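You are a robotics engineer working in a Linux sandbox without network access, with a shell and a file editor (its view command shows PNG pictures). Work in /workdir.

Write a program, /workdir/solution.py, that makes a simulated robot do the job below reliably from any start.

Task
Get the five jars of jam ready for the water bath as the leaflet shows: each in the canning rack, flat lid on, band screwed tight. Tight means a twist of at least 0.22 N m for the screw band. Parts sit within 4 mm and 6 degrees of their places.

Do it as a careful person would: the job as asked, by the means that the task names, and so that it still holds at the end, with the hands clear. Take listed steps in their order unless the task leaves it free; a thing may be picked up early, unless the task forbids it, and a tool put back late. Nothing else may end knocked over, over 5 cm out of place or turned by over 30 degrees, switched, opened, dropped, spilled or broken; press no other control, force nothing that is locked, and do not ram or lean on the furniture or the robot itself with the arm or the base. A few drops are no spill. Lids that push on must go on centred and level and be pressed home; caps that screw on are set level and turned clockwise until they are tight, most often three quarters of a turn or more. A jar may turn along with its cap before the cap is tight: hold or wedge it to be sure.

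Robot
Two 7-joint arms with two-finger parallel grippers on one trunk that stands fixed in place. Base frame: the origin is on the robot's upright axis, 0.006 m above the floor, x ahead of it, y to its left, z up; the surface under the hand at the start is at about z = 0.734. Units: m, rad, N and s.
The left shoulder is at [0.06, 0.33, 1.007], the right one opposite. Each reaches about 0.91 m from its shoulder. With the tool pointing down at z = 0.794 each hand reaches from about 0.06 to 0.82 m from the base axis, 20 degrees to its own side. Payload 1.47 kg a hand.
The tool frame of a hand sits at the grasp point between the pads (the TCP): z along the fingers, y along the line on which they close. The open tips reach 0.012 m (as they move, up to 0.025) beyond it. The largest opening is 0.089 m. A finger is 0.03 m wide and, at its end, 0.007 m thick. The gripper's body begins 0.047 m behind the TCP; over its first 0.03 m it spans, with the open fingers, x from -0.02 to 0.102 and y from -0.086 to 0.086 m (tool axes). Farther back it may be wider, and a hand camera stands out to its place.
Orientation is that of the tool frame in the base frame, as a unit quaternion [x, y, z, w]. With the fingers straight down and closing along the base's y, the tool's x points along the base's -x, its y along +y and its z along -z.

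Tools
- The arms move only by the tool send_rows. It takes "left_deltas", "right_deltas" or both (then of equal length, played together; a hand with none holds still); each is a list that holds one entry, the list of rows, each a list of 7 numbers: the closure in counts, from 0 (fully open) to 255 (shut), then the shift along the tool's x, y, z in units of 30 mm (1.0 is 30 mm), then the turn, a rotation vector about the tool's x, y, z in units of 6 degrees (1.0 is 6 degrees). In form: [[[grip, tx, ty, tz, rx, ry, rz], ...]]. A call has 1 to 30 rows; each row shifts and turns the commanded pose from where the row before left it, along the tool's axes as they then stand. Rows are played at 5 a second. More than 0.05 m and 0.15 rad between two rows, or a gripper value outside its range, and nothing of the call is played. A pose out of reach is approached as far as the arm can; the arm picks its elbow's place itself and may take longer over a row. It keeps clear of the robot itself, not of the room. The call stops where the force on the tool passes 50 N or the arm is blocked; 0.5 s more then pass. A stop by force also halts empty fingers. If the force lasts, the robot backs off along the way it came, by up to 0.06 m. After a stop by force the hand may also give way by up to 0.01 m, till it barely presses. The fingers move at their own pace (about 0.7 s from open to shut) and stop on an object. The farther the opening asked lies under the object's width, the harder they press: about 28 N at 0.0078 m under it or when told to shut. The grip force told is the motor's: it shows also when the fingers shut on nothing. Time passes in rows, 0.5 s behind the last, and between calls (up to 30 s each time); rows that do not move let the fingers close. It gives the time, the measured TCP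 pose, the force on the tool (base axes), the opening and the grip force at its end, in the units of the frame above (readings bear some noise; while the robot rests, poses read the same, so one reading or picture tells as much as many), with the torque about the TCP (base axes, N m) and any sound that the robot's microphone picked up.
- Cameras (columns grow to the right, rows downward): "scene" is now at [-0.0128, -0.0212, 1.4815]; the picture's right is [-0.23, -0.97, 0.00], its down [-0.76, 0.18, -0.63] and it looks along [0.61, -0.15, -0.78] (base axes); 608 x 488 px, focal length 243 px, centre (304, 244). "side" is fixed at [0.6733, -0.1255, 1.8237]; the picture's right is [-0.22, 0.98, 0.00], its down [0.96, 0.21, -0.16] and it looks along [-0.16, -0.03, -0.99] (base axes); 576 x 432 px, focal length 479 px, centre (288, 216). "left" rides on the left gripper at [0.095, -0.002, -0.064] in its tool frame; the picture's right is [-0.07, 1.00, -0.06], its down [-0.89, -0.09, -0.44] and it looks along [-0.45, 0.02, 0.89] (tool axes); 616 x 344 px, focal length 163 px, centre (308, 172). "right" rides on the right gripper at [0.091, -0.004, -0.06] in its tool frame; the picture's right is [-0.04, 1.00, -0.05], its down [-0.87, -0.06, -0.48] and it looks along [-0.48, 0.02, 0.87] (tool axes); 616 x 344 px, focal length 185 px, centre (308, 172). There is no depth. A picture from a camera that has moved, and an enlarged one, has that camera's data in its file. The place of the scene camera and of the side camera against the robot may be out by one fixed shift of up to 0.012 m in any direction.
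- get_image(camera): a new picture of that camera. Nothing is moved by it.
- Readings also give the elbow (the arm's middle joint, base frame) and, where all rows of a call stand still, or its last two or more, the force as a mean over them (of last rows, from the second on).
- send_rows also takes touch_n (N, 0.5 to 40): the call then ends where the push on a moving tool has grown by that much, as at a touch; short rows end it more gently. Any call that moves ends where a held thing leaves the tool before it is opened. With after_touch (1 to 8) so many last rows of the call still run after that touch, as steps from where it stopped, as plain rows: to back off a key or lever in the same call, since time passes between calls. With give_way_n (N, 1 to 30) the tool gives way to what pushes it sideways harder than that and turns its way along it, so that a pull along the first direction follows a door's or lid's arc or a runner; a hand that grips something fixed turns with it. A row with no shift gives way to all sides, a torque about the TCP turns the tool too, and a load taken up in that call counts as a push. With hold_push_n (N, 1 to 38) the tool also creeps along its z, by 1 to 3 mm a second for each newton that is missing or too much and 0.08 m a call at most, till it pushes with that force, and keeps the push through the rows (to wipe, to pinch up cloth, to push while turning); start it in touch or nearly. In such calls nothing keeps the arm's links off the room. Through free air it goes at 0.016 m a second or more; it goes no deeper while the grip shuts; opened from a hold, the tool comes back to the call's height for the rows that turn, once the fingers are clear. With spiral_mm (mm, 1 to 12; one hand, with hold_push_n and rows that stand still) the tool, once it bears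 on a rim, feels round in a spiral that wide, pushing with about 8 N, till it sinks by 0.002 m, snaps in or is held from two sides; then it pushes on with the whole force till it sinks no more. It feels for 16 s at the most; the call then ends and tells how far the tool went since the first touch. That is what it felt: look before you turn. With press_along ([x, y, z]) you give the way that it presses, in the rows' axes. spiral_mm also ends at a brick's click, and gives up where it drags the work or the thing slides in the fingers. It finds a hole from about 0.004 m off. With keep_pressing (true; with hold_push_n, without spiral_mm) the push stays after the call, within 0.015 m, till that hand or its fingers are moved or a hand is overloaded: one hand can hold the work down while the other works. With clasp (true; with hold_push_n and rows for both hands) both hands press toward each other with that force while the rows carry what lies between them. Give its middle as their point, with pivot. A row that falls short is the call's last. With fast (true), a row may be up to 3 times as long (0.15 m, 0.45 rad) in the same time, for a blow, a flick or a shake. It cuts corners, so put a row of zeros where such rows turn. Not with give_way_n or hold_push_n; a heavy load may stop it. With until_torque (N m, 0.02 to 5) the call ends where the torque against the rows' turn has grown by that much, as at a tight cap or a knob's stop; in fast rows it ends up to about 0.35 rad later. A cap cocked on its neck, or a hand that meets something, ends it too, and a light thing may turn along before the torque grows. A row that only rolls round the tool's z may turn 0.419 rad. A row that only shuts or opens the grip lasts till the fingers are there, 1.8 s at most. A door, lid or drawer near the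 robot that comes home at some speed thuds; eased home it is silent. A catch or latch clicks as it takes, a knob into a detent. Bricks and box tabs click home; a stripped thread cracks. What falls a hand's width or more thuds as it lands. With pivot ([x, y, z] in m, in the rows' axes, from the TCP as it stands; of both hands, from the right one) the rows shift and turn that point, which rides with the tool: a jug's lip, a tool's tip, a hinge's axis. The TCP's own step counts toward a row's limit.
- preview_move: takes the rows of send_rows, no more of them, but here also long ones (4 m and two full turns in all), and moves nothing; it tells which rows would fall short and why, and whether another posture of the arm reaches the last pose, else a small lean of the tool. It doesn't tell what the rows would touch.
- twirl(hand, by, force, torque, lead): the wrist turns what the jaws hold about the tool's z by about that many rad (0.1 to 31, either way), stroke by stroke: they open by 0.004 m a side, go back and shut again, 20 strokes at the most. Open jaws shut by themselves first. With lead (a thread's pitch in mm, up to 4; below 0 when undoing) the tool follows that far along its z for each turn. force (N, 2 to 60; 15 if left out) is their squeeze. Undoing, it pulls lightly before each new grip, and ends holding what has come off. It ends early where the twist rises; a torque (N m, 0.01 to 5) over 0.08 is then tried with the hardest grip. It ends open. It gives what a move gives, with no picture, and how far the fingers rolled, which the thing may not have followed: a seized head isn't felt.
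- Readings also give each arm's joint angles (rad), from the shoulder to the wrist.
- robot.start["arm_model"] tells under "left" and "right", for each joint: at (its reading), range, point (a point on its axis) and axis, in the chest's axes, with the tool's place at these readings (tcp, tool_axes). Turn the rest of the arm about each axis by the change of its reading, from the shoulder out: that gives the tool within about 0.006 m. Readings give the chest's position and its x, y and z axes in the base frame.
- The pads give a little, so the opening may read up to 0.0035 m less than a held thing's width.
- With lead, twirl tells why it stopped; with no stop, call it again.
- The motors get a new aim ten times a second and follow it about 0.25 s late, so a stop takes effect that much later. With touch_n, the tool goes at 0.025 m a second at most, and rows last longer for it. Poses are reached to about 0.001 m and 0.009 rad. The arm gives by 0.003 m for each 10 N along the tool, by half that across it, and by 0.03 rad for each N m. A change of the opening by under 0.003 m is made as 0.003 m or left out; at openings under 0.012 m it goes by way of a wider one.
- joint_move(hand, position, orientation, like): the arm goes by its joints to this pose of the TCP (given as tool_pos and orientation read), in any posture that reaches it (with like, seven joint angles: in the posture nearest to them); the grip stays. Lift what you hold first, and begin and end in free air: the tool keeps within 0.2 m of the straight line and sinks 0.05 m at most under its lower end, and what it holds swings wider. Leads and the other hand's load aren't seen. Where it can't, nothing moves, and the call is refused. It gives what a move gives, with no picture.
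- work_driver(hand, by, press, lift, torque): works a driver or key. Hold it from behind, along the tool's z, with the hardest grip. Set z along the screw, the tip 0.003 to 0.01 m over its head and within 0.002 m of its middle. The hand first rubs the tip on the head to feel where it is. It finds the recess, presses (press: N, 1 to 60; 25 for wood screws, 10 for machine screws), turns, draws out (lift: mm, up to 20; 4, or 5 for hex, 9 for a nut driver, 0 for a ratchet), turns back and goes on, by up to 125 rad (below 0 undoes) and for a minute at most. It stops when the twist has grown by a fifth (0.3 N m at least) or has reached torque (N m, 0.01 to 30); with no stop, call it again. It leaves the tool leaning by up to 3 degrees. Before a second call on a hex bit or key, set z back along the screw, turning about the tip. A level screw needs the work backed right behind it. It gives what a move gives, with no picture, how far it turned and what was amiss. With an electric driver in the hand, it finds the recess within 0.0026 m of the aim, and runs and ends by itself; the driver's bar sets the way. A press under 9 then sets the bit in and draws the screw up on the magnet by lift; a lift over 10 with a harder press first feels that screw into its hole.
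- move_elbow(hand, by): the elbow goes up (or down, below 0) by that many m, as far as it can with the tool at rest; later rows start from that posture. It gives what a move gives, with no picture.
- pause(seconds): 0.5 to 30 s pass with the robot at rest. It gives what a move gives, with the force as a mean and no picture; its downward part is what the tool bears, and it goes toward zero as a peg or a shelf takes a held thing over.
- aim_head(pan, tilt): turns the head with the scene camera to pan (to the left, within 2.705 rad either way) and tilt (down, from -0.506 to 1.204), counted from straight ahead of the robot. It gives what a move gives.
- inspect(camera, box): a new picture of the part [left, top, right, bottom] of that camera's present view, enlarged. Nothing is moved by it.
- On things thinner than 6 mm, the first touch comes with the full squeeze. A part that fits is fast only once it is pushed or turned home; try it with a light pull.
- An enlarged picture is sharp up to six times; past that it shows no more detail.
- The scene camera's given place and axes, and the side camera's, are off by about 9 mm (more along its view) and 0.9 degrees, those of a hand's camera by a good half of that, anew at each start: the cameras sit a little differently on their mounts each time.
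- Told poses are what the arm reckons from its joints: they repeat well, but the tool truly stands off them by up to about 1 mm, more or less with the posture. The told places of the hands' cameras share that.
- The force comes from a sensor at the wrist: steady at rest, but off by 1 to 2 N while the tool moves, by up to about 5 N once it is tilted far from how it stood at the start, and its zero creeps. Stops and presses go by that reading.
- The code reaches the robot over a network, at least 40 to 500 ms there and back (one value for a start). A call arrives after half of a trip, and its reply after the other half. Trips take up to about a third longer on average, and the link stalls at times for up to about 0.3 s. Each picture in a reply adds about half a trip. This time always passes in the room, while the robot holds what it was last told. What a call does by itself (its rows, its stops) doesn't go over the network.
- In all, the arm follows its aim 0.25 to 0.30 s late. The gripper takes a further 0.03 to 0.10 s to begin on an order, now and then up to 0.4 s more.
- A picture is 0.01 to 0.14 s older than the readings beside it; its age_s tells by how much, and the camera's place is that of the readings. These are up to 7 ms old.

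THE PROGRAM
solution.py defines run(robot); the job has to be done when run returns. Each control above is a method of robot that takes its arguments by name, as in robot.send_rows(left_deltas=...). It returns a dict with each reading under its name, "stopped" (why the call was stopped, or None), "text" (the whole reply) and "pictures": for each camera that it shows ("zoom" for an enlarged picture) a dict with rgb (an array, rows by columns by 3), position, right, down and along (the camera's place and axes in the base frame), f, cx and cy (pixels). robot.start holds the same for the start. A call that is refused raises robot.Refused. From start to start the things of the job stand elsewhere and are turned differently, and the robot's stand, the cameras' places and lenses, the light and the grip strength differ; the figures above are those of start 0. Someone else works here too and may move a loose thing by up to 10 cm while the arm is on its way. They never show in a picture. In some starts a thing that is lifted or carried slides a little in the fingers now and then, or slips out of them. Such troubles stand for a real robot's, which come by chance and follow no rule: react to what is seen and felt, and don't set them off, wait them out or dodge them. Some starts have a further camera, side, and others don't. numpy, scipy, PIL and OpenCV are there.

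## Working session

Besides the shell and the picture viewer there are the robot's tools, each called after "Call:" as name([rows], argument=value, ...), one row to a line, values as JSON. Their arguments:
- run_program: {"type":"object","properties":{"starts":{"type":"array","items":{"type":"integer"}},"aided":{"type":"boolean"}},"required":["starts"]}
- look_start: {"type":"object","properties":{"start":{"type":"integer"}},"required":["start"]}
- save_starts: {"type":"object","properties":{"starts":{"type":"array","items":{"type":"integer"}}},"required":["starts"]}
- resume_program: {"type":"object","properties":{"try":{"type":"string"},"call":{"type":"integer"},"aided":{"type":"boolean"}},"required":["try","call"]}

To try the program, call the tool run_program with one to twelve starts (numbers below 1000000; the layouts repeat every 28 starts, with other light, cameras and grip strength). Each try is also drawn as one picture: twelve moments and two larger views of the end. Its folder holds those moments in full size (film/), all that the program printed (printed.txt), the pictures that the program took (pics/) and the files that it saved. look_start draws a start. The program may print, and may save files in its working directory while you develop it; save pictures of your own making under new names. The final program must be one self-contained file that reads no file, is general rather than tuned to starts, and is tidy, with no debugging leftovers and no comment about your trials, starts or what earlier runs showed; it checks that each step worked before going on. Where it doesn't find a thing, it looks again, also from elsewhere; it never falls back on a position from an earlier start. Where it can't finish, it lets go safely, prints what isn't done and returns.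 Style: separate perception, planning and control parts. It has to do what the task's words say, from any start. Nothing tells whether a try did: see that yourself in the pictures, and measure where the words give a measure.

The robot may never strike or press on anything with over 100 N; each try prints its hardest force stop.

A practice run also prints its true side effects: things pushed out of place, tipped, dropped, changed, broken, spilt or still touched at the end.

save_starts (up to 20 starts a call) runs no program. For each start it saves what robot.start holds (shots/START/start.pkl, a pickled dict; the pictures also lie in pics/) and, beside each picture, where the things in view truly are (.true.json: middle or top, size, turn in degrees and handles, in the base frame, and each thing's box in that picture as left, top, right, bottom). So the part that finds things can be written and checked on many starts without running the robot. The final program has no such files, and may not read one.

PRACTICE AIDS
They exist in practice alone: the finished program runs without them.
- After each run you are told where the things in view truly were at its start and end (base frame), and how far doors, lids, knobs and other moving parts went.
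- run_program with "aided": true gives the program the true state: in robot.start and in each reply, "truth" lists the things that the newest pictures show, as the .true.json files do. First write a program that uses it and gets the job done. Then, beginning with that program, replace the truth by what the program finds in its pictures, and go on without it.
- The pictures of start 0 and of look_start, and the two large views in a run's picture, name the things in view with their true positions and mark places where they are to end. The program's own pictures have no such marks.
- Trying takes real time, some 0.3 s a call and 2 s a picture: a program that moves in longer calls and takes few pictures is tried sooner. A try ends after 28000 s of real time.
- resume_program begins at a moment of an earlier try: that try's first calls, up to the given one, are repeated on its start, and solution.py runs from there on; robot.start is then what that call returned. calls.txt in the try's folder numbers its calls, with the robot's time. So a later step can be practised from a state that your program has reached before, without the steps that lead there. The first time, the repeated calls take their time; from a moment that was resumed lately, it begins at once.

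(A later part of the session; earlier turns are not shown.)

```bash
cd /workdir && cat src/5_job.py
```

```text
# =============================================================================
# The job
# =============================================================================

TABLE_GUESS = 0.738
RESISTING_TWIST, LEAST_TWIST, AIMED_TWIST = 0.14, 0.245, 0.29
RUNNING_PUSH = 6.0
# The push that holds a jar down, by the distance from the shoulder: a stretched arm bears less.
HOLDING_PUSH = ([0.68, 0.82], [32.0, 25.0])
THREAD_PITCH, THREAD_LENGTH = 0.0042, 0.0065
# Where the top of each part belongs, above the rack's plate.
SEATED = {"jar": 0.0645, "lid": 0.0657, "band": 0.0672}
# How far aside of its place a part may sit. A band may have drawn its jar across the ring's play.
PLAY = {"jar": 0.006, "lid": 0.0023, "band": 0.006}
# How far above its place a part begins to go in, and how far above it counts as having gone in.
ENTRY = {"jar": (RING_HEIGHT, 0.007), "lid": (HEIGHT["lid"], 0.007), "band": (HEIGHT["band"], 0.011)}
# Turn of the camera from straight out, lean toward the shoulder, lean to the side.
ATTITUDES = [(2.2, 0.0, 0.0), (1.3, 0.1, 0.5), (0.0, 0.65, 0.0), (-1.3, 0.1, -0.5), (-2.2, 0.0, 0.0)]
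SECOND_LOOKS = [(1.0, 0.1, 0.0), (-1.0, 0.1, 0.0)]
# How much higher than it seems a loose part may lie: it may have fallen off its peg, or onto the rack.
LIFTS = (0.0, -0.015, 0.015, 0.03, 0.045, 0.06)


def sits_at(part, place, proud):
    aside, higher = level_distance(part.top, place.top), part.top[2] - place.top[2]
    return aside < PLAY[part.kind] and -0.004 < higher < proud + 0.003 and part.tilt < 0.08


class Job:
    def __init__(self, robot):
        readings = dict(robot.start)
        chest = Pose(np.array(readings["chest position"]), turn(rotvec(np.array(readings["chest axes"]).T)))
        self.troubles = (Mishap, robot.Refused)
        kinematics = {hand: Kinematics(readings["arm_model"][hand], chest) for hand in HANDS}
        self.arms = {hand: Arm(robot, hand, kinematics[hand], readings) for hand in HANDS}
        self.cameras = Cameras(robot, self.arms)
        self.planner = Planner(kinematics, {hand: self.cameras.lenses[hand].pose.p for hand in HANDS})
        self.rack = self.leaflet = self.ground = self.origin = None
        self.loose = []
        self.rings = [{} for _ in range(COUNT)]
        self.twists = [0.0] * COUNT

    # ---- getting about ----

    def parts(self):
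        return self.loose + [part for ring in self.rings for part in ring.values()]

    def obstacles(self, spared=None):
        """All that is in the way, but for what stands where the spared part does."""
        parts = [part for part in self.parts() if spared is None or level_distance(part.top, spared.top) > 0.02]
        return Obstacles(self.rack, parts, self.leaflet, self.ground)

    def above(self, pose):
        return pose.shifted(UP * (self.rack.table + CARRY_HEIGHT - pose.p[2]))

    def travel(self, arm, goal, near=None):
        """Go through free air by the joints, to a posture with the elbow up unless another is given."""
        (posture,), _ = arm.kinematics.solve(goal[None], None if near is None else near[None])
        for waypoint in self.planner.detour(arm.hand, arm.posture, posture, self.rack and self.obstacles()):
            arm.go(waypoint)
        arm.go(posture, goal)

    def visit(self, arm, poses):
        """Take the hand to each of the poses that it can get to, and yield there."""
        for pose in poses:
            try:
                self.travel(arm, pose)
            except NoWay:
                continue
            yield pose

    def drawn_in(self, arm, pose):
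        """Above a pose and a little toward the shoulder, where the arm reaches more easily."""
        return self.above(pose.shifted(0.03 * unit(arm.kinematics.shoulder - pose.p)))

    def is_parked(self, hand):
        return np.linalg.norm(self.arms[hand].pose.p - self.planner.park(hand).p) < 0.03

    def park(self, *hands):
        for hand in hands:
            if not self.is_parked(hand):
                self.arms[hand].rise((self.rack.table if self.rack else TABLE_GUESS) + CARRY_HEIGHT)
                self.travel(self.arms[hand], self.planner.park(hand))

    def take_arm(self, hand):
        self.park(OTHER[hand])
        return self.arms[hand]

    # ---- looking ----

    def spot_rack(self, scale, scales):
        """A sighting of the rack by the head camera, wherever it stands."""
        z = self.rack.centre[2] if self.rack else TABLE_GUESS + PLATE_THICKNESS
        for aside in (0.0, -0.3, 0.3):
            middle = np.array([0.55, aside, z])
            if aside:
                self.cameras.aim_head(middle)
            for place in rack_candidates(self.cameras.zoom("scene", middle, 0.36), z):
                sighting = sight_rack(self.cameras.zoom("scene", place, 0.15), Rack(place, 0.0, scale), scales, 0.05)
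                if sighting:
                    return sighting
        raise Mishap("the rack isn't to be seen")

    def calibrate(self):
        """Find the rack and, by its holes seen from many sides, how the cameras truly sit."""
        self.park(*HANDS)
        first = self.spot_rack(1.0, np.arange(0.86, 1.2, 0.02))
        self.rack, sightings = first.rack, [first]
        self.leaflet = find_leaflet(self.cameras.whole("scene"), self.rack)
        for hand in HANDS:
            arm = self.take_arm(hand)
            for _ in self.visit(arm, self.planner.lookouts(hand, self.rack.centre, self.obstacles(), ATTITUDES)):
                view = self.cameras.zoom(hand, self.rack.centre, 0.125)
                sightings += filter(None, [sight_rack(view, self.rack, np.arange(0.9, 1.11, 0.02), 0.045)])
        self.park(*HANDS)
        last = sight_rack(self.cameras.zoom("scene", self.rack.centre, 0.14), self.rack)
        if not last or level_distance(last.rack.centre, self.rack.centre) > 0.002:
            raise Mishap("the rack has been moved")
        if any(sum(sighting.view.camera == hand for sighting in sightings) < 3 for hand in HANDS):
            raise Mishap("the hands' cameras don't make out the rack")
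        rack, errors = calibrate(sightings, self.rack)
        self.rack = find_rings([s.view.corrected(errors[s.view.camera]) for s in sightings], rack)
        self.cameras.errors = errors

    def model(self, kind, place, lift=0.0):
        """A part as it would lie at that place of the table: lids on pegs, the rest maybe on a board."""
        scale = self.rack.scale
        foot = lift + (BOARD_THICKNESS + PEG_HEIGHT * scale if kind == "lid" else BOARD_THICKNESS / 2)
        return Part(kind, np.r_[place[:2], self.rack.table + foot + HEIGHT[kind] * scale], UP, scale)

    def seated(self, kind, ring):
        """A part as it is to sit at a ring, over what is there already."""
        below = [part.top for other, part in self.rings[ring].items() if other != kind] or [self.rack.seat(ring)]
        height = self.rack.centre[2] + SEATED[kind] * self.rack.scale
        return Part(kind, np.r_[np.mean(below, 0)[:2], height], UP, self.rack.scale)

    def open_rings(self, kind):
        return [ring for ring in range(COUNT) if len(self.rings[ring]) == list(SEATED).index(kind)]

    def lacks(self, kind):
        return sum(part.kind == kind for part in self.loose) < len(self.open_rings(kind))

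    def gather(self, view, kind, middle, half, anywhere=False):
        """Add the loose parts that the view shows round a place: as they are laid out, or anywhere."""
        obstacles = self.obstacles()

        def allowed(place):
            alike = [view.on_plane(view.project(part.top), place[2]) for part in self.parts() if part.kind == kind]
            free = not self.rack.covers(place) and all(level_distance(place, part.top) > 0.035 for part in self.loose)
            return ((free or anywhere) and obstacles.to_leaflet(place) > 0.005
                    and all(level_distance(place, other) > 0.025 for other in alike))

        found = [part for lift in (LIFTS if anywhere else LIFTS[:1])
                 for part in find_parts(view, self.model(kind, middle, lift), half, allowed)]
        for part in best_of(found, len(found)):
            if kind == "jar" and not anywhere:
                closer = self.cameras.zoom(view.camera, part.middle, 0.08)
                part, = best_of([part, fit_part([closer], self.model(kind, part.top), 0.015)], 1)
            if allowed(part.top):
                self.loose.append(part)

    def follow_rack(self, rack):
        """Take the rack to stand as now seen, with all that is in it."""
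        change = Pose(rack.centre, about(UP, rack.yaw - self.rack.yaw)) @ Pose(-self.rack.centre, np.eye(3))
        self.rings = [{kind: part.moved(change) for kind, part in ring.items()} for ring in self.rings]
        self.rack = rack

    def relocate_rack(self):
        sighting = sight_rack(self.cameras.zoom("scene", self.rack.centre, 0.14), self.rack, reach=0.008)
        if sighting:
            self.follow_rack(sighting.rack)
        else:
            sighting = self.spot_rack(self.rack.scale, (1.0,))
            rack = find_rings([sighting.view], sighting.rack)
            self.follow_rack(replace(rack, yaw=nearest_yaw(rack.yaw, self.rack.yaw, 2 * np.pi / COUNT)))

    def further_views(self):
        """Closer views of the rack and the table, by the head and then by the hands, each with its middle."""
        for ahead, aside in [(0.0, 0.0), *product((-0.15, 0.15), (0.5, 0.17, -0.17, -0.5))]:
            middle = self.rack.centre + [ahead, aside, 0.0]
            yield self.cameras.zoom("scene", middle, 0.22), middle
        for hand, (ahead, aside) in product(HANDS, [(0.05, 0.05), (0.1, 0.35), (-0.12, 0.3)]):
            middle = self.rack.centre + [ahead, aside * SIDE[hand], 0.0]
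            lookouts = self.planner.lookouts(hand, middle, self.obstacles(), [(0.0, 0.2, 0.0)])
            for _ in self.visit(self.take_arm(hand), lookouts):
                yield self.cameras.zoom(hand, middle, 0.22), middle

    def survey(self, kind):
        """See how things stand now; look on from elsewhere while parts of the kind are missing."""
        self.park(*HANDS)
        self.relocate_rack()
        view = self.cameras.whole("scene")
        self.leaflet, self.ground = find_leaflet(view, self.rack), Ground(view, self.rack)
        before = self.loose
        self.loose = [part for part in before if self.rack.covers(part.top) and not part.failures]
        for middle in (self.rack.centre + 0.33 * Y, self.rack.centre - 0.33 * Y):
            view = self.cameras.zoom("scene", middle, 0.36)
            for wanted in SEATED:
                if any(wanted not in ring for ring in self.rings):
                    self.gather(view, wanted, middle, 0.36)
        for view, middle in self.further_views() if self.lacks(kind) else ():
            self.gather(view, kind, middle, 0.22, anywhere=True)
            if not self.lacks(kind):
                break
        for part in self.loose:
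            part.failures = sum(old.failures for old in before if level_distance(old.top, part.top) < 0.02)

    def view_of(self, arm, *parts):
        ends = [end for part in parts for end in (part.top, part.top - part.axis * part.height)]
        return self.cameras.zoom(arm.hand, ends, parts[0].radius + 0.025)

    def look(self, arm, part, reach=0.006):
        """The part as the hand's camera finds it near where it is taken to be, or None."""
        view = self.view_of(arm, part)
        found = track_part(view, part, reach)
        return found if is_seen(view, found) else None

    def check(self, arm, part, reach=0.006):
        found = self.look(arm, part, reach)
        if not found:
            raise Mishap(f"the {part.kind} isn't where it should be")
        return found

    def locate(self, arm, part, pose):
        """A loose part as seen from two sides on the way to the pose, on the head camera's line of sight."""
        sight = self.cameras.lenses["scene"].pose.p - part.top
        guesses = [replace(part, top=part.top + sight * lift / sight[2], axis=UP) for lift in (0.0, -0.015, 0.015)]
        lookouts = self.planner.side_lookouts(arm.hand, pose, self.obstacles())
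        views = [self.view_of(arm, *guesses) for _ in self.visit(arm, lookouts)]
        self.travel(arm, pose)
        views.insert(0, self.view_of(arm, *guesses))
        found = search_part(views, guesses + [part])
        if not is_seen(views[0], found):
            raise Mishap(f"the {part.kind} isn't where it was")
        return found

    # ---- picking and placing ----

    def pick(self, arm, part, hold_costs):
        """Take the part up; returns it in the tool's frame."""
        holds = [(hold, cost) for (hold, _), cost in zip(holds_of(part), hold_costs) if np.isfinite(cost)]
        obstacles = self.obstacles(part)
        arm.grip(2 * part.radius + WIDE)
        grasp = self.planner.best_pose(arm.hand, part, holds, WIDE, obstacles, arm.roll)
        part = self.locate(arm, part, self.above(grasp))
        grasp = self.planner.best_pose(arm.hand, part, holds, WIDE, obstacles, arm.roll)
        clear = part.axis * ((part.top - grasp.p) @ part.axis + 0.04)
        self.travel(arm, self.above(grasp.shifted(clear)))
        arm.approach(grasp.shifted(clear))
        found = self.check(arm, part)
        grasp = grasp.shifted(found.top - part.top)
        arm.settle(grasp.shifted(clear))
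        if arm.feel(grasp, 0.003) and np.linalg.norm(arm.pose.p - grasp.p) > 0.003:
            raise Mishap(f"the fingers don't get down beside the {part.kind}")
        part = self.check(arm, found)
        arm.grip(0.0)
        self.origin = arm.pose
        if abs(arm.read("opening") - 2 * part.radius) > 0.007:
            raise Mishap(f"the fingers didn't shut on the {part.kind}")
        held = part.moved(arm.pose.inverse())
        arm.rise(self.rack.table + CARRY_HEIGHT)
        return replace(held, top=held.top * [1, 0, 1], axis=unit(held.axis * [1, 0, 1]))

    def check_held(self, arm, held):
        """The held part in the tool's frame: as it was taken, unless it is seen to have slid."""
        if not arm.holding:
            raise Mishap(f"the {held.kind} has slipped out of the fingers")
        seen = self.check(arm, held.moved(arm.pose), 0.012).moved(arm.pose.inverse())
        slid = np.linalg.norm(seen.top - held.top) > (0.0035 if held.kind == "lid" else 0.0018)
        return seen if slid or np.linalg.norm(seen.axis - held.axis) > 0.055 else held

    def check_ring(self, arm, ring):
        """Look at the uppermost thing at a ring, or else at the rack."""
        for part in list(self.rings[ring].values())[-1:]:
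            found = self.look(arm, part)
            if found:
                shift = Pose((found.top - part.top) * [1, 1, 0], np.eye(3))
                self.rings[ring] = {kind: other.moved(shift) for kind, other in self.rings[ring].items()}
                return
        sighting = sight_rack(self.cameras.zoom(arm.hand, self.rack.centre, 0.11), self.rack, reach=0.008)
        if not sighting:
            raise Mishap("the rack isn't where it was")
        self.follow_rack(sighting.rack)

    def bring(self, arm, held, ring):
        """Carry the held part over its ring; returns it in the tool's frame."""
        held = self.check_held(arm, held)
        place, hold = self.seated(held.kind, ring), held.frame.inverse()
        if held.kind == "band":
            pose, _ = self.planner.stroke(arm.hand, place, [hold], self.obstacles(place))
        else:
            pose = self.planner.best_pose(arm.hand, place, [(hold, 0.0)], SNUG, self.obstacles(place), arm.roll)
        self.travel(arm, self.above(pose))
        self.check_ring(arm, ring)
        return self.check_held(arm, held)

    def set_down(self, arm, held, ring):
        """Lower the held part to its place, trying a little aside where it catches."""
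        place = self.seated(held.kind, ring)
        begins, entered = np.multiply(ENTRY[held.kind], held.scale)
        clear = UP * (begins + 0.008)
        step, force, nudge = (0.002, 6.0, 0.0025) if held.kind == "jar" else (0.001, 3.0, 0.0013)
        arm.settle(self.above(aligned(arm.pose, held, place)))
        arm.approach(aligned(arm.pose, held, place).shifted(clear))
        for aside in (0.0, *nudge * heading(np.radians([0, 144, 288, 72, 216]))):
            held = self.check_held(arm, held)
            pose = aligned(arm.pose, held, place).shifted(aside)
            arm.settle(pose.shifted(clear))
            arm.feel(pose.shifted(-UP * (0.001 if held.kind == "lid" else 0.003)), step, force)
            if arm.pose.p[2] - pose.p[2] < entered:
                self.rings[ring][held.kind], self.origin = held.moved(arm.pose), None
                return
            arm.move(pose.shifted(clear), 0.004)
        raise Mishap(f"the {held.kind} doesn't go down to its place")

    def release(self, arm, kind, ring, proud):
        arm.grip(2 * self.rings[ring][kind].radius + SNUG)
        arm.rise(self.rack.table + CARRY_HEIGHT)
        self.confirm(arm, kind, ring, proud)

    def confirm(self, arm, kind, ring, proud):
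        """See that a part sits level at its place, or at most so much higher; else it counts as loose again."""
        place, sightings = self.seated(kind, ring), []
        lookouts = self.planner.lookouts(arm.hand, place.top, self.obstacles(), SECOND_LOOKS)
        for _ in chain([arm.pose], self.visit(arm, lookouts)):
            part = self.look(arm, place, 0.012)
            if part and sits_at(part, place, proud):
                self.rings[ring][kind] = part
                if kind == "band":
                    self.rings[ring] = {name: replace(under, top=np.r_[part.top[:2], under.top[2]])
                                        for name, under in self.rings[ring].items()}
                return
            sightings += filter(None, [part])
        del self.rings[ring][kind]
        self.loose += best_of(sightings, 1)
        raise Mishap(f"the {kind} doesn't sit well")

    # ---- screwing ----

    def regrip(self, arm, band):
        """Take the band anew where the longest stroke begins; returns it as seen, and that stroke's angle."""
        holds = [hold_at(band, lean, DEPTHS["band"][0] * band.scale) for lean in LEANS[LEANS >= 0]]
        start, angle = self.planner.stroke(arm.hand, band, holds, self.obstacles(band))
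        arm.grip(2 * band.radius + SNUG)
        arm.rise(arm.pose.p[2] + 0.03)
        self.travel(arm, start.shifted(0.03 * UP))
        found = self.check(arm, band)
        start = start.shifted(found.top - band.top)
        arm.settle(start.shifted(0.02 * UP))
        arm.approach(start)
        arm.grip(0.0)
        return found, angle

    def screw(self, arm, ring):
        """Turn the band that the hand has set on its jar down, stroke by stroke, until the jar turns along."""
        place, band, turned = self.seated("band", ring), self.rings[ring]["band"], 0.0
        held = band.moved(arm.pose.inverse())
        _, room = self.planner.stroke(arm.hand, place, [held.frame.inverse()], self.obstacles(place))
        while True:
            proud = max(band.top[2] - place.top[2], 0.0)
            needed = 1.5 + 1.25 * 2 * np.pi * proud / THREAD_PITCH
            arm.swing(band.top, min(room, needed), rest=0, **arm.pressing(RUNNING_PUSH))
            turned += room
            if needed <= room or turned > 25.0:
                break
            band, room = self.regrip(arm, replace(held.moved(arm.pose), axis=UP))
            held = band.moved(arm.pose.inverse())

    def twist(self, arm, band, grip):
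        """Turn the band in short strokes from that grip until it resists; returns the twist that it bore."""
        strokes = []
        for _ in range(40):
            arm.settle(grip)
            unloaded, twists = arm.load(band.top), []
            arm.grip(0.0)
            for _ in range(3):
                arm.swing(band.top, TWIST_STROKE / 3, 0.025, rest=0)
                twists.append((arm.load(band.top) - unloaded)[1, 2])
            arm.grip(2 * band.radius + SNUG)
            if strokes or max(twists) > RESISTING_TWIST:
                strokes.append(np.median(twists))
            else:
                grip = grip.shifted(-UP * THREAD_PITCH * TWIST_STROKE / (2 * np.pi))
            if sum(twist > AIMED_TWIST for twist in strokes) >= 2 or len(strokes) >= 7:
                break
        return max(strokes, default=0.0)

    def hold_down(self, arm, twist, band, force):
        arm.approach(twist.approach)
        arm.approach(twist.press.shifted(0.007 * UP))
        arm.settle(twist.press.shifted(0.007 * UP))
        unloaded = arm.load(band.top)
        if not arm.feel(twist.press.shifted(-0.012 * UP), 0.002):
            raise Mishap("the lid isn't to be felt")
        arm.bear_down(band.top, force, unloaded)

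    def tighten(self, ring, tries):
        """Twist a band tight while the other hand holds the jar down by its lid."""
        band = replace(self.rings[ring]["band"], axis=UP)
        twists = self.planner.twists(band, self.obstacles(band))
        if not twists:
            raise Mishap("there is no room for both hands at the jar")
        twist = twists[min(4 * tries, len(twists) // 2)]
        turner, presser = self.take_arm(twist.hand), self.arms[OTHER[twist.hand]]
        turner.grip(2 * band.radius + SNUG)
        self.travel(turner, self.drawn_in(turner, twist.grip))
        turner.approach(twist.grip.shifted(HOVER * UP))
        found = self.look(turner, band) or band
        twist = twist.shifted(found.top - band.top)
        turner.settle(twist.grip.shifted(0.025 * UP))
        turner.approach(twist.grip)
        presser.grip(PRESS_OPENING)
        self.travel(presser, twist.ready, twist.posture)
        push = np.interp(level_distance(band.top, presser.kinematics.shoulder), *HOLDING_PUSH)
        try:
            self.hold_down(presser, twist, found, push + (2.0 if self.twists[ring] else -2.0) * tries)
            self.twists[ring] = max(self.twists[ring], self.twist(turner, found, twist.grip))
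        finally:
            turner.grip(2 * band.radius + SNUG)
            presser.move(presser.pose.shifted(0.018 * UP), 0.004)
            presser.move(twist.approach)
            presser.move(twist.ready)
            self.park(presser.hand)
            turner.rise(twist.grip.p[2] + HOVER)
            turner.move(self.drawn_in(turner, twist.grip))
        self.confirm(turner, "band", ring, THREAD_LENGTH if self.twists[ring] > RESISTING_TWIST else 0.0)

    # ---- the steps in their order ----

    def let_go(self):
        """Put back what a hand still holds, and take the hands away."""
        for arm in self.arms.values():
            if arm.holding and self.origin is not None and np.linalg.norm(arm.pose.p - self.origin.p) > 0.005:
                arm.rise(self.rack.table + CARRY_HEIGHT)
                self.travel(arm, self.above(self.origin))
                arm.feel(self.origin, 0.003)
            if arm.closure == SHUT:
                arm.grip(arm.read("opening") + SNUG)
        self.park(*HANDS)

    def attempt(self, step, *arguments):
        try:
            step(*arguments)
            return True
        except self.troubles as trouble:
            print(f"Trouble: {trouble}")
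            self.let_go()
            return False

    def serve_next(self, kind):
        parts, rings = [part for part in self.loose if part.kind == kind], self.open_rings(kind)
        if not parts:
            raise Mishap(f"no further {kind} is to be found")
        parts = [part for part in parts if self.rack.covers(part.top) and part.failures < 2] or parts
        busy = next((hand for hand in HANDS if not self.is_parked(hand)), None)
        hand, i, j, costs = self.planner.transfer(parts, [self.seated(kind, ring) for ring in rings],
                                                  self.obstacles, busy)
        arm = self.take_arm(hand)
        parts[i].failures += 1
        held = self.pick(arm, parts[i], costs)
        self.loose.remove(parts[i])
        self.set_down(arm, self.bring(arm, held, rings[j]), rings[j])
        if kind == "band":
            self.screw(arm, rings[j])
        self.release(arm, kind, rings[j], THREAD_LENGTH if kind == "band" else 0.0)

    def serve_all(self, kind):
        for _ in range(9):
            if self.open_rings(kind) and self.attempt(self.survey, kind):
                while self.open_rings(kind) and self.attempt(self.serve_next, kind):
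                    pass

    def work(self):
        if not self.cameras.errors and not any(self.attempt(self.calibrate) for _ in range(3)):
            raise Mishap("the rack couldn't be located")
        for kind in SEATED:
            self.serve_all(kind)
        for tries, ring in product(range(3), range(COUNT)):
            if "band" in self.rings[ring] and self.twists[ring] < LEAST_TWIST:
                self.attempt(self.tighten, ring, tries)
                if "band" not in self.rings[ring]:
                    self.twists[ring] = 0.0
                    self.serve_all("band")
        self.park(*HANDS)

    def report(self):
        for ring, (parts, twist) in enumerate(zip(self.rings, self.twists), 1):
            missing = [kind for kind in SEATED if kind not in parts]
            if missing:
                print(f"Not done: ring {ring} lacks its {', '.join(missing)}.")
            elif twist < LEAST_TWIST:
                print(f"Not done: the band at ring {ring} isn't surely tight; it bore {twist:.2f} N m.")
            else:
                print(f"Ring {ring} is ready; its band bore {twist:.2f} N m.")


def run(robot):
    job = Job(robot)
    try:
        job.attempt(job.work)
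    except job.troubles as trouble:
        print(f"The hands couldn't be cleared: {trouble}")
    job.report()
```

```bash
cd /workdir && cat dev/x_wedge.py && cat dev/harness.py && cat dev/ed.py
```

```text
COUNT_DO = 3
def _open_rings(self, kind, _o=Job.open_rings):
    return _o(self, kind) if sum(kind in r for r in self.rings) < COUNT_DO else []
Job.open_rings = _open_rings
_last = {}
def _ys(arm, at):
    rep = arm.robot.inspect(camera=arm.hand, box=[250, 100, 370, 300]); o = []
    for k in ('screw band', 'canning jar'):
        ts = [t for t in rep['truth'] if t['name'] == k and level_distance(t['centre'], at) < 0.03]
        o.append(ts[0]['yaw'] if ts else 0); _last[k] = ts[0] if ts else None
    _last['rack'] = next((t for t in rep['truth'] if t['name'] == 'canning rack'), None)
    return np.array([-o[0], o[1] - o[0]])
def _bear(self, point, force, unloaded, shares):
    attitude, along = self.pose.R, heading(azimuth(self.pose.R[:, 2]))
    for share in shares:
        push, moment = self.load(point) - unloaded
        attitude = turn(along * (moment @ along) * WRIST_GIVE) @ attitude
        goal = Pose(self.pose.p + push * [1, 1, 0] * ARM_GIVE, attitude)
        self.follow(goal[None], rest=3, keep_pressing=True, **self.pressing(share * force, -attitude[:, 0]))
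def _hold_down(self, arm, twist, band, force):
    self._tw, self._f = twist, force
    arm.approach(twist.approach)
def _twist(self, arm, band, grip):
    tw, presser = self._tw, self.arms[OTHER[arm.hand]]
    y0 = _ys(arm, band.top); along = heading(azimuth(tw.press.R[:, 2]))
    def ys(): return (_ys(arm, band.top) - y0 + 180) % 360 - 180
    def where():
        b, r = _last['screw band'], _last['rack']
        return 'band %s t%d rack %s' % (b and np.round(1000 * (b['centre'] - top) @ np.array([along, side]).T), b['tilt'] if b else 99, r and r['centre'][:2])
    side = np.cross(UP, along); side *= np.sign(side @ (self.rack.centre - band.top))
    arm.settle(tw.grip); arm.grip(0.0); p0 = arm.pose.p
    hit = arm.feel(arm.pose.shifted(0.008 * side), 0.001, 4.0)
    shift = (arm.pose.p - p0) @ side * side
    tw, top = tw.shifted(shift), band.top + shift
    ys(); _p('   X slide %.1f' % (1000 * shift @ side), hit, 'N %.0f' % self._f, where())
    first = int(abs(band.top[0]) * 1e5) % 4
    for k in range(4):
        off, op = SETTINGS[(first + k) % 4]
        presser.grip(op); press = tw.press.shifted(off * along)
        presser.approach(press.shifted(0.007 * UP)); presser.settle(press.shifted(0.007 * UP))
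        zp = presser.load(top); presser.feel(press.shifted(-0.012 * UP), 0.002)
        _bear(presser, top, self._f, zp, (0.25, 0.5, 0.75, 0.95, 1.0))
        out = []
        for name, push in (('plain', None), ('push', -8 * UP), ('wedge', 12 * side - 5 * UP)):
            arm.grip(2 * band.radius + SNUG); arm.settle(tw.grip); z = arm.load(top); arm.grip(0.0)
            ts = []
            for _ in range(2):
                arm.swing(top, 0.13, 0.025, rest=0, **({} if push is None else arm.pressing(np.linalg.norm(push), unit(push))))
                ts.append(100 * (arm.load(top) - z)[1, 2])
            r = ys()[1]; out.append('%s T %d %d r %d |' % (name, *ts, r))
        out.append(where())
        arm.grip(2 * band.radius + SNUG); arm.settle(tw.grip.swung(top, -0.2)); arm.grip(0.0)
        if r > 0 and max(ts) > 15: arm.swing(top, -np.radians(min(r, 8) + 2), 0.04, rest=0)
        _bear(presser, top, self._f, zp, (0.7, 0.4, 0.15))
        presser.move(presser.pose.shifted(0.009 * UP), 0.004)
        _p('   X', k, off, op, *out, 'back %d' % ys()[1])
    return 0.3
Job.twist, Job.hold_down = _twist, _hold_down
Job.report = lambda self: None
PLAY['band'] = 0.02
SETTINGS = [(-.009, .012), (.007, .016), (-.011, .010), (0, .022)]


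# ======== development harness (not part of the final program) ========
import os, pickle, sys, time, traceback
np.set_printoptions(precision=1, suppress=True, linewidth=200)
_NAMES = {'canning jar': 'jar', 'screw band': 'band', 'flat lid': 'lid', 'canning rack': 'rack'}
_out = []
def _p(*a):
    _out.append(' '.join(str(x) for x in a))
def _stack():
    return '>'.join(f.name for f in traceback.extract_stack()[:-2] if f.name in vars(Job) or f.name in vars(Arm)).replace('attempt>','').replace('work>','').replace('serve_all>','').replace('serve_next>','').replace('>follow','').replace('>play','')
class _Robot:
    def __init__(s, r):
        s.r, s.n, s.truth, s.Refused, s.start = r, 0, None, r.Refused, r.start
    def __getattr__(s, name):
        def call(**kw):
            t = time.time()
            try: rep = getattr(s.r, name)(**kw)
            except s.Refused as e:
                _p('   REFUSED #%d' % s.n, _stack(), e, np.round(kw.get('like', 0), 2).tolist()); raise
            s.n += 1
            if rep.get('truth'): s.truth = rep['truth']
            if name not in ('inspect', 'get_image', 'preview_move'):
                h = kw.get('hand') or ('left' if 'left_deltas' in kw else 'right')
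                o = {k: v for k, v in kw.items() if 'deltas' not in k and k not in ('press_along', 'pivot', 'keep_pressing', 'like', 'position', 'orientation', 'hand')}
                n = len(kw[h + '_deltas'][0]) if name == 'send_rows' else name
                _p('#%d t%.0f' % (s.n, rep['time']), h[0], _stack(), n, o or '', rep[h + '_tool_pos'], 'F', rep[h + '_contact_force'], 'T', rep[h + '_torque'], 'R', np.degrees(np.arcsin(np.clip(Rotation.from_quat(rep[h + "_orientation"]).as_matrix()[2, :2], -1, 1))), 'o', rep[h + '_opening'], rep[h + '_grip_force'], 'q', np.array(rep[h + '_joint angles']),
                   ('OTHER F %s T %s' % (rep[OTHER[h] + '_contact_force'], rep[OTHER[h] + '_torque'])) if np.linalg.norm(rep[OTHER[h] + '_contact_force']) > 4 else '',
                   'STOP:' + rep['stopped'].replace('the force on the tool changed by as much as was asked', 'TOUCH')[:160] if rep['stopped'] else '', [(k, v) for k, v in rep.items() if k not in s.start and k not in ('stopped', 'text', 'truth') and 'joints allow' not in k and not k.startswith('stopped') and 'mean' not in k] or '')
            return rep
        return call
_run, _checks = run, []
def run(robot):
    R = _Robot(robot); t0 = time.time()
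    def nearest(kind, p):
        ts = [t for t in R.truth or [] if _NAMES.get(t['name']) == kind]
        return min(ts, key=lambda t: np.linalg.norm(t['centre'] - p)) if ts else None
    def traced(fit):
      def traced_fit(views, guess, *a, **k):
        part = fit(views, guess, *a, **k)
        if sys._getframe(1).f_code.co_name not in ('find_parts', 'track_part', 'search_part'):
            t = nearest(part.kind, part.middle)
            vs = [replace(v, rgb=cv2.imencode('.jpg', v.rgb[..., ::-1], [cv2.IMWRITE_JPEG_QUALITY, 97])[1]) for v in (views if isinstance(views, list) else [views])]
            g = guess[0] if isinstance(guess, list) else guess
            _checks.append(dict(n=R.n, at=_stack(), view=vs[0], more=vs[1:], guess=g, guesses=guess, args=a, part=part, truth=R.truth))
            _p('   #%d fit' % R.n, _stack(), part.kind, (part.top * 1000), 'moved', (part.top - g.top) * 1000, 'tilt %.1f score %.2f' % (np.degrees(part.tilt), part.score), kind_by_colour(views[0] if isinstance(views, list) else views, part),
               '| ERR %s tilt %d yaw %d jar %s' % ((part.middle - t['centre']) * 1000, t['tilt'], t['yaw'], nearest('jar', part.middle) and nearest('jar', part.middle)['yaw']) if t else '')
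        return part
      return traced_fit
    for name in ('fit_part', 'track_part', 'search_part'): globals()[name] = traced(globals()[name])
    init, attempt, follow, survey = Job.__init__, Job.attempt, Job.follow_rack, Job.survey
    keys = ('rack', 'leaflet', 'ground', 'loose', 'rings', 'twists')
    def plain(x):
        if isinstance(x, (Rack, Part, Pose, Ground, Grid, View)): return ('@', type(x).__name__, plain(vars(x)))
        if isinstance(x, dict): return {k: plain(v) for k, v in x.items()}
        if isinstance(x, list): return [plain(v) for v in x]
        return x
    def rich(x):
        if isinstance(x, tuple) and len(x) == 3 and isinstance(x[0], str) and x[0] == '@':
            o = object.__new__(globals()[x[1]]); vars(o).update(rich(x[2])); return o
        if isinstance(x, dict): return {k: rich(v) for k, v in x.items()}
        if isinstance(x, list): return [rich(v) for v in x]
        return x
    points = {}
    RESUME = None
    if RESUMES:
        opts = [(r, int(n), pickle.load(open('/workdir/runs/%s/points.pkl' % r, 'rb'))) for r, n in zip(RESUMES[::2], RESUMES[1::2])]
        *RESUME, saved = min(opts, key=lambda o: abs(o[2][o[1]]['readings']['time'] - robot.start['time']) + 1e3 * sum(np.abs(np.subtract(o[2][o[1]]['readings'][h + '_joint angles'], robot.start[h + '_joint angles'])).sum() for h in HANDS))
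        print('resumed', RESUME)
        R.start, R.n = saved['start'], RESUME[1]
    points['start'] = R.start
    def traced_init(s, r):
        init(s, r)
        if RESUME:
            state = rich(saved[RESUME[1]])
            vars(s).update(state['job']); s.cameras.errors = state['errors']; s.arms['left'].readings.update(state['readings'])
            for h in HANDS: s.arms[h].closure = state['closure'][h]
    def traced_attempt(s, step, *a):
        points[R.n] = pickle.loads(pickle.dumps(plain(dict(job={k: getattr(s, k) for k in keys}, errors=s.cameras.errors, closure={h: s.arms[h].closure for h in HANDS}, readings={k: v for k, v in s.arms['left'].readings.items() if k != 'pictures'}))))
        _p('== POINT', R.n, step.__name__, a, 'real %.0f' % (time.time() - t0))
        def inner(*a):
            try: step(*a)
            except s.troubles as e:
                _p('!! TROUBLE #%d' % R.n, e); raise
        return attempt(s, inner, *a)
    def traced_follow(s, rack):
        t = nearest('rack', rack.centre)
        _p('   #%d rack' % R.n, rack.centre * 1000, 'moved', (rack.centre - s.rack.centre) * 1000, 'dyaw %.1f s %.3f' % (np.degrees(rack.yaw - s.rack.yaw), rack.scale), '| ERR %s %.1f' % (np.r_[(rack.centre - t['centre'])[:2], rack.table - t['foot_top_z'][0]] * 1000, (np.degrees(rack.yaw) - 90 - t['yaw'] + 36) % 72 - 36) if t else '')
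        follow(s, rack)
    def traced_survey(s, *a):
        survey(s, *a)
        _p('   survey', [(p.kind, *np.round(p.top[:2], 3).tolist(), round(np.degrees(p.tilt)), round(p.score, 2)) for p in s.loose])
    twist = Job.twist
    def traced_twist(s, arm, band, grip):
        log, grip0, load0 = [], arm.grip, arm.load
        def rel():
            if not R.start.get('truth'): return None
            rep = R.inspect(camera=arm.hand, box=[250, 100, 370, 300]); o = []
            for k in ('band', 'jar'):
                t = nearest(k, band.top); o.append(t['yaw'] if t and level_distance(t['centre'], band.top) < .02 else np.nan)
            return o[0], (o[1] - o[0]) % 360
        def load(p):
            v = load0(p); log.append((v[1, 2], s.arms[OTHER[arm.hand]].load(p)[1, 2], float(arm.read('grip_force')))); return v
        def grip_(o):
            grip0(o)
            if o and log:
                a = np.array(log); log.clear()
                _p('   STROKE', ' '.join('%.2f' % t for t in a[1:, 0] - a[0, 0]), '| P', ' '.join('%.2f' % t for t in a[:, 1]), '| g', *a[1:, 2], '| band,rel', rel())
        _p('   STROKE start', rel())
        arm.grip, arm.load = grip_, load
        try: return twist(s, arm, band, grip)
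        finally: del arm.grip, arm.load
    if twist.__name__ == "twist": Job.twist = traced_twist
    Job.__init__, Job.attempt, Job.follow_rack, Job.survey = traced_init, traced_attempt, traced_follow, traced_survey
    try:
        _run(R)
    except Exception:
        print(traceback.format_exc()[-1500:])
    open('trace.txt', 'w').write('\n'.join(_out) + '\n')
    pickle.dump(points, open('points.pkl', 'wb')); pickle.dump(plain(_checks), open('checks.pkl', 'wb'))
    print('calls', R.n, 'real %.0f' % (time.time() - t0))
def sub(f,a,b):
    import glob
    f=glob.glob(f'/workdir/src/{f}*')[0] if isinstance(f,int) else f
    s=open(f).read(); assert s.count(a)==1,(f,a,s.count(a)); open(f,'w').write(s.replace(a,b))
def cut(f,a,b,new):
    """replace from the start of a up to (not including) b"""
    import glob
    f=glob.glob(f'/workdir/src/{f}*')[0] if isinstance(f,int) else f
    s=open(f).read(); assert s.count(a)==1,(f,a,s.count(a)); i=s.index(a); j=s.index(b,i+1) if b else len(s); open(f,'w').write(s[:i]+new+s[j:])
```

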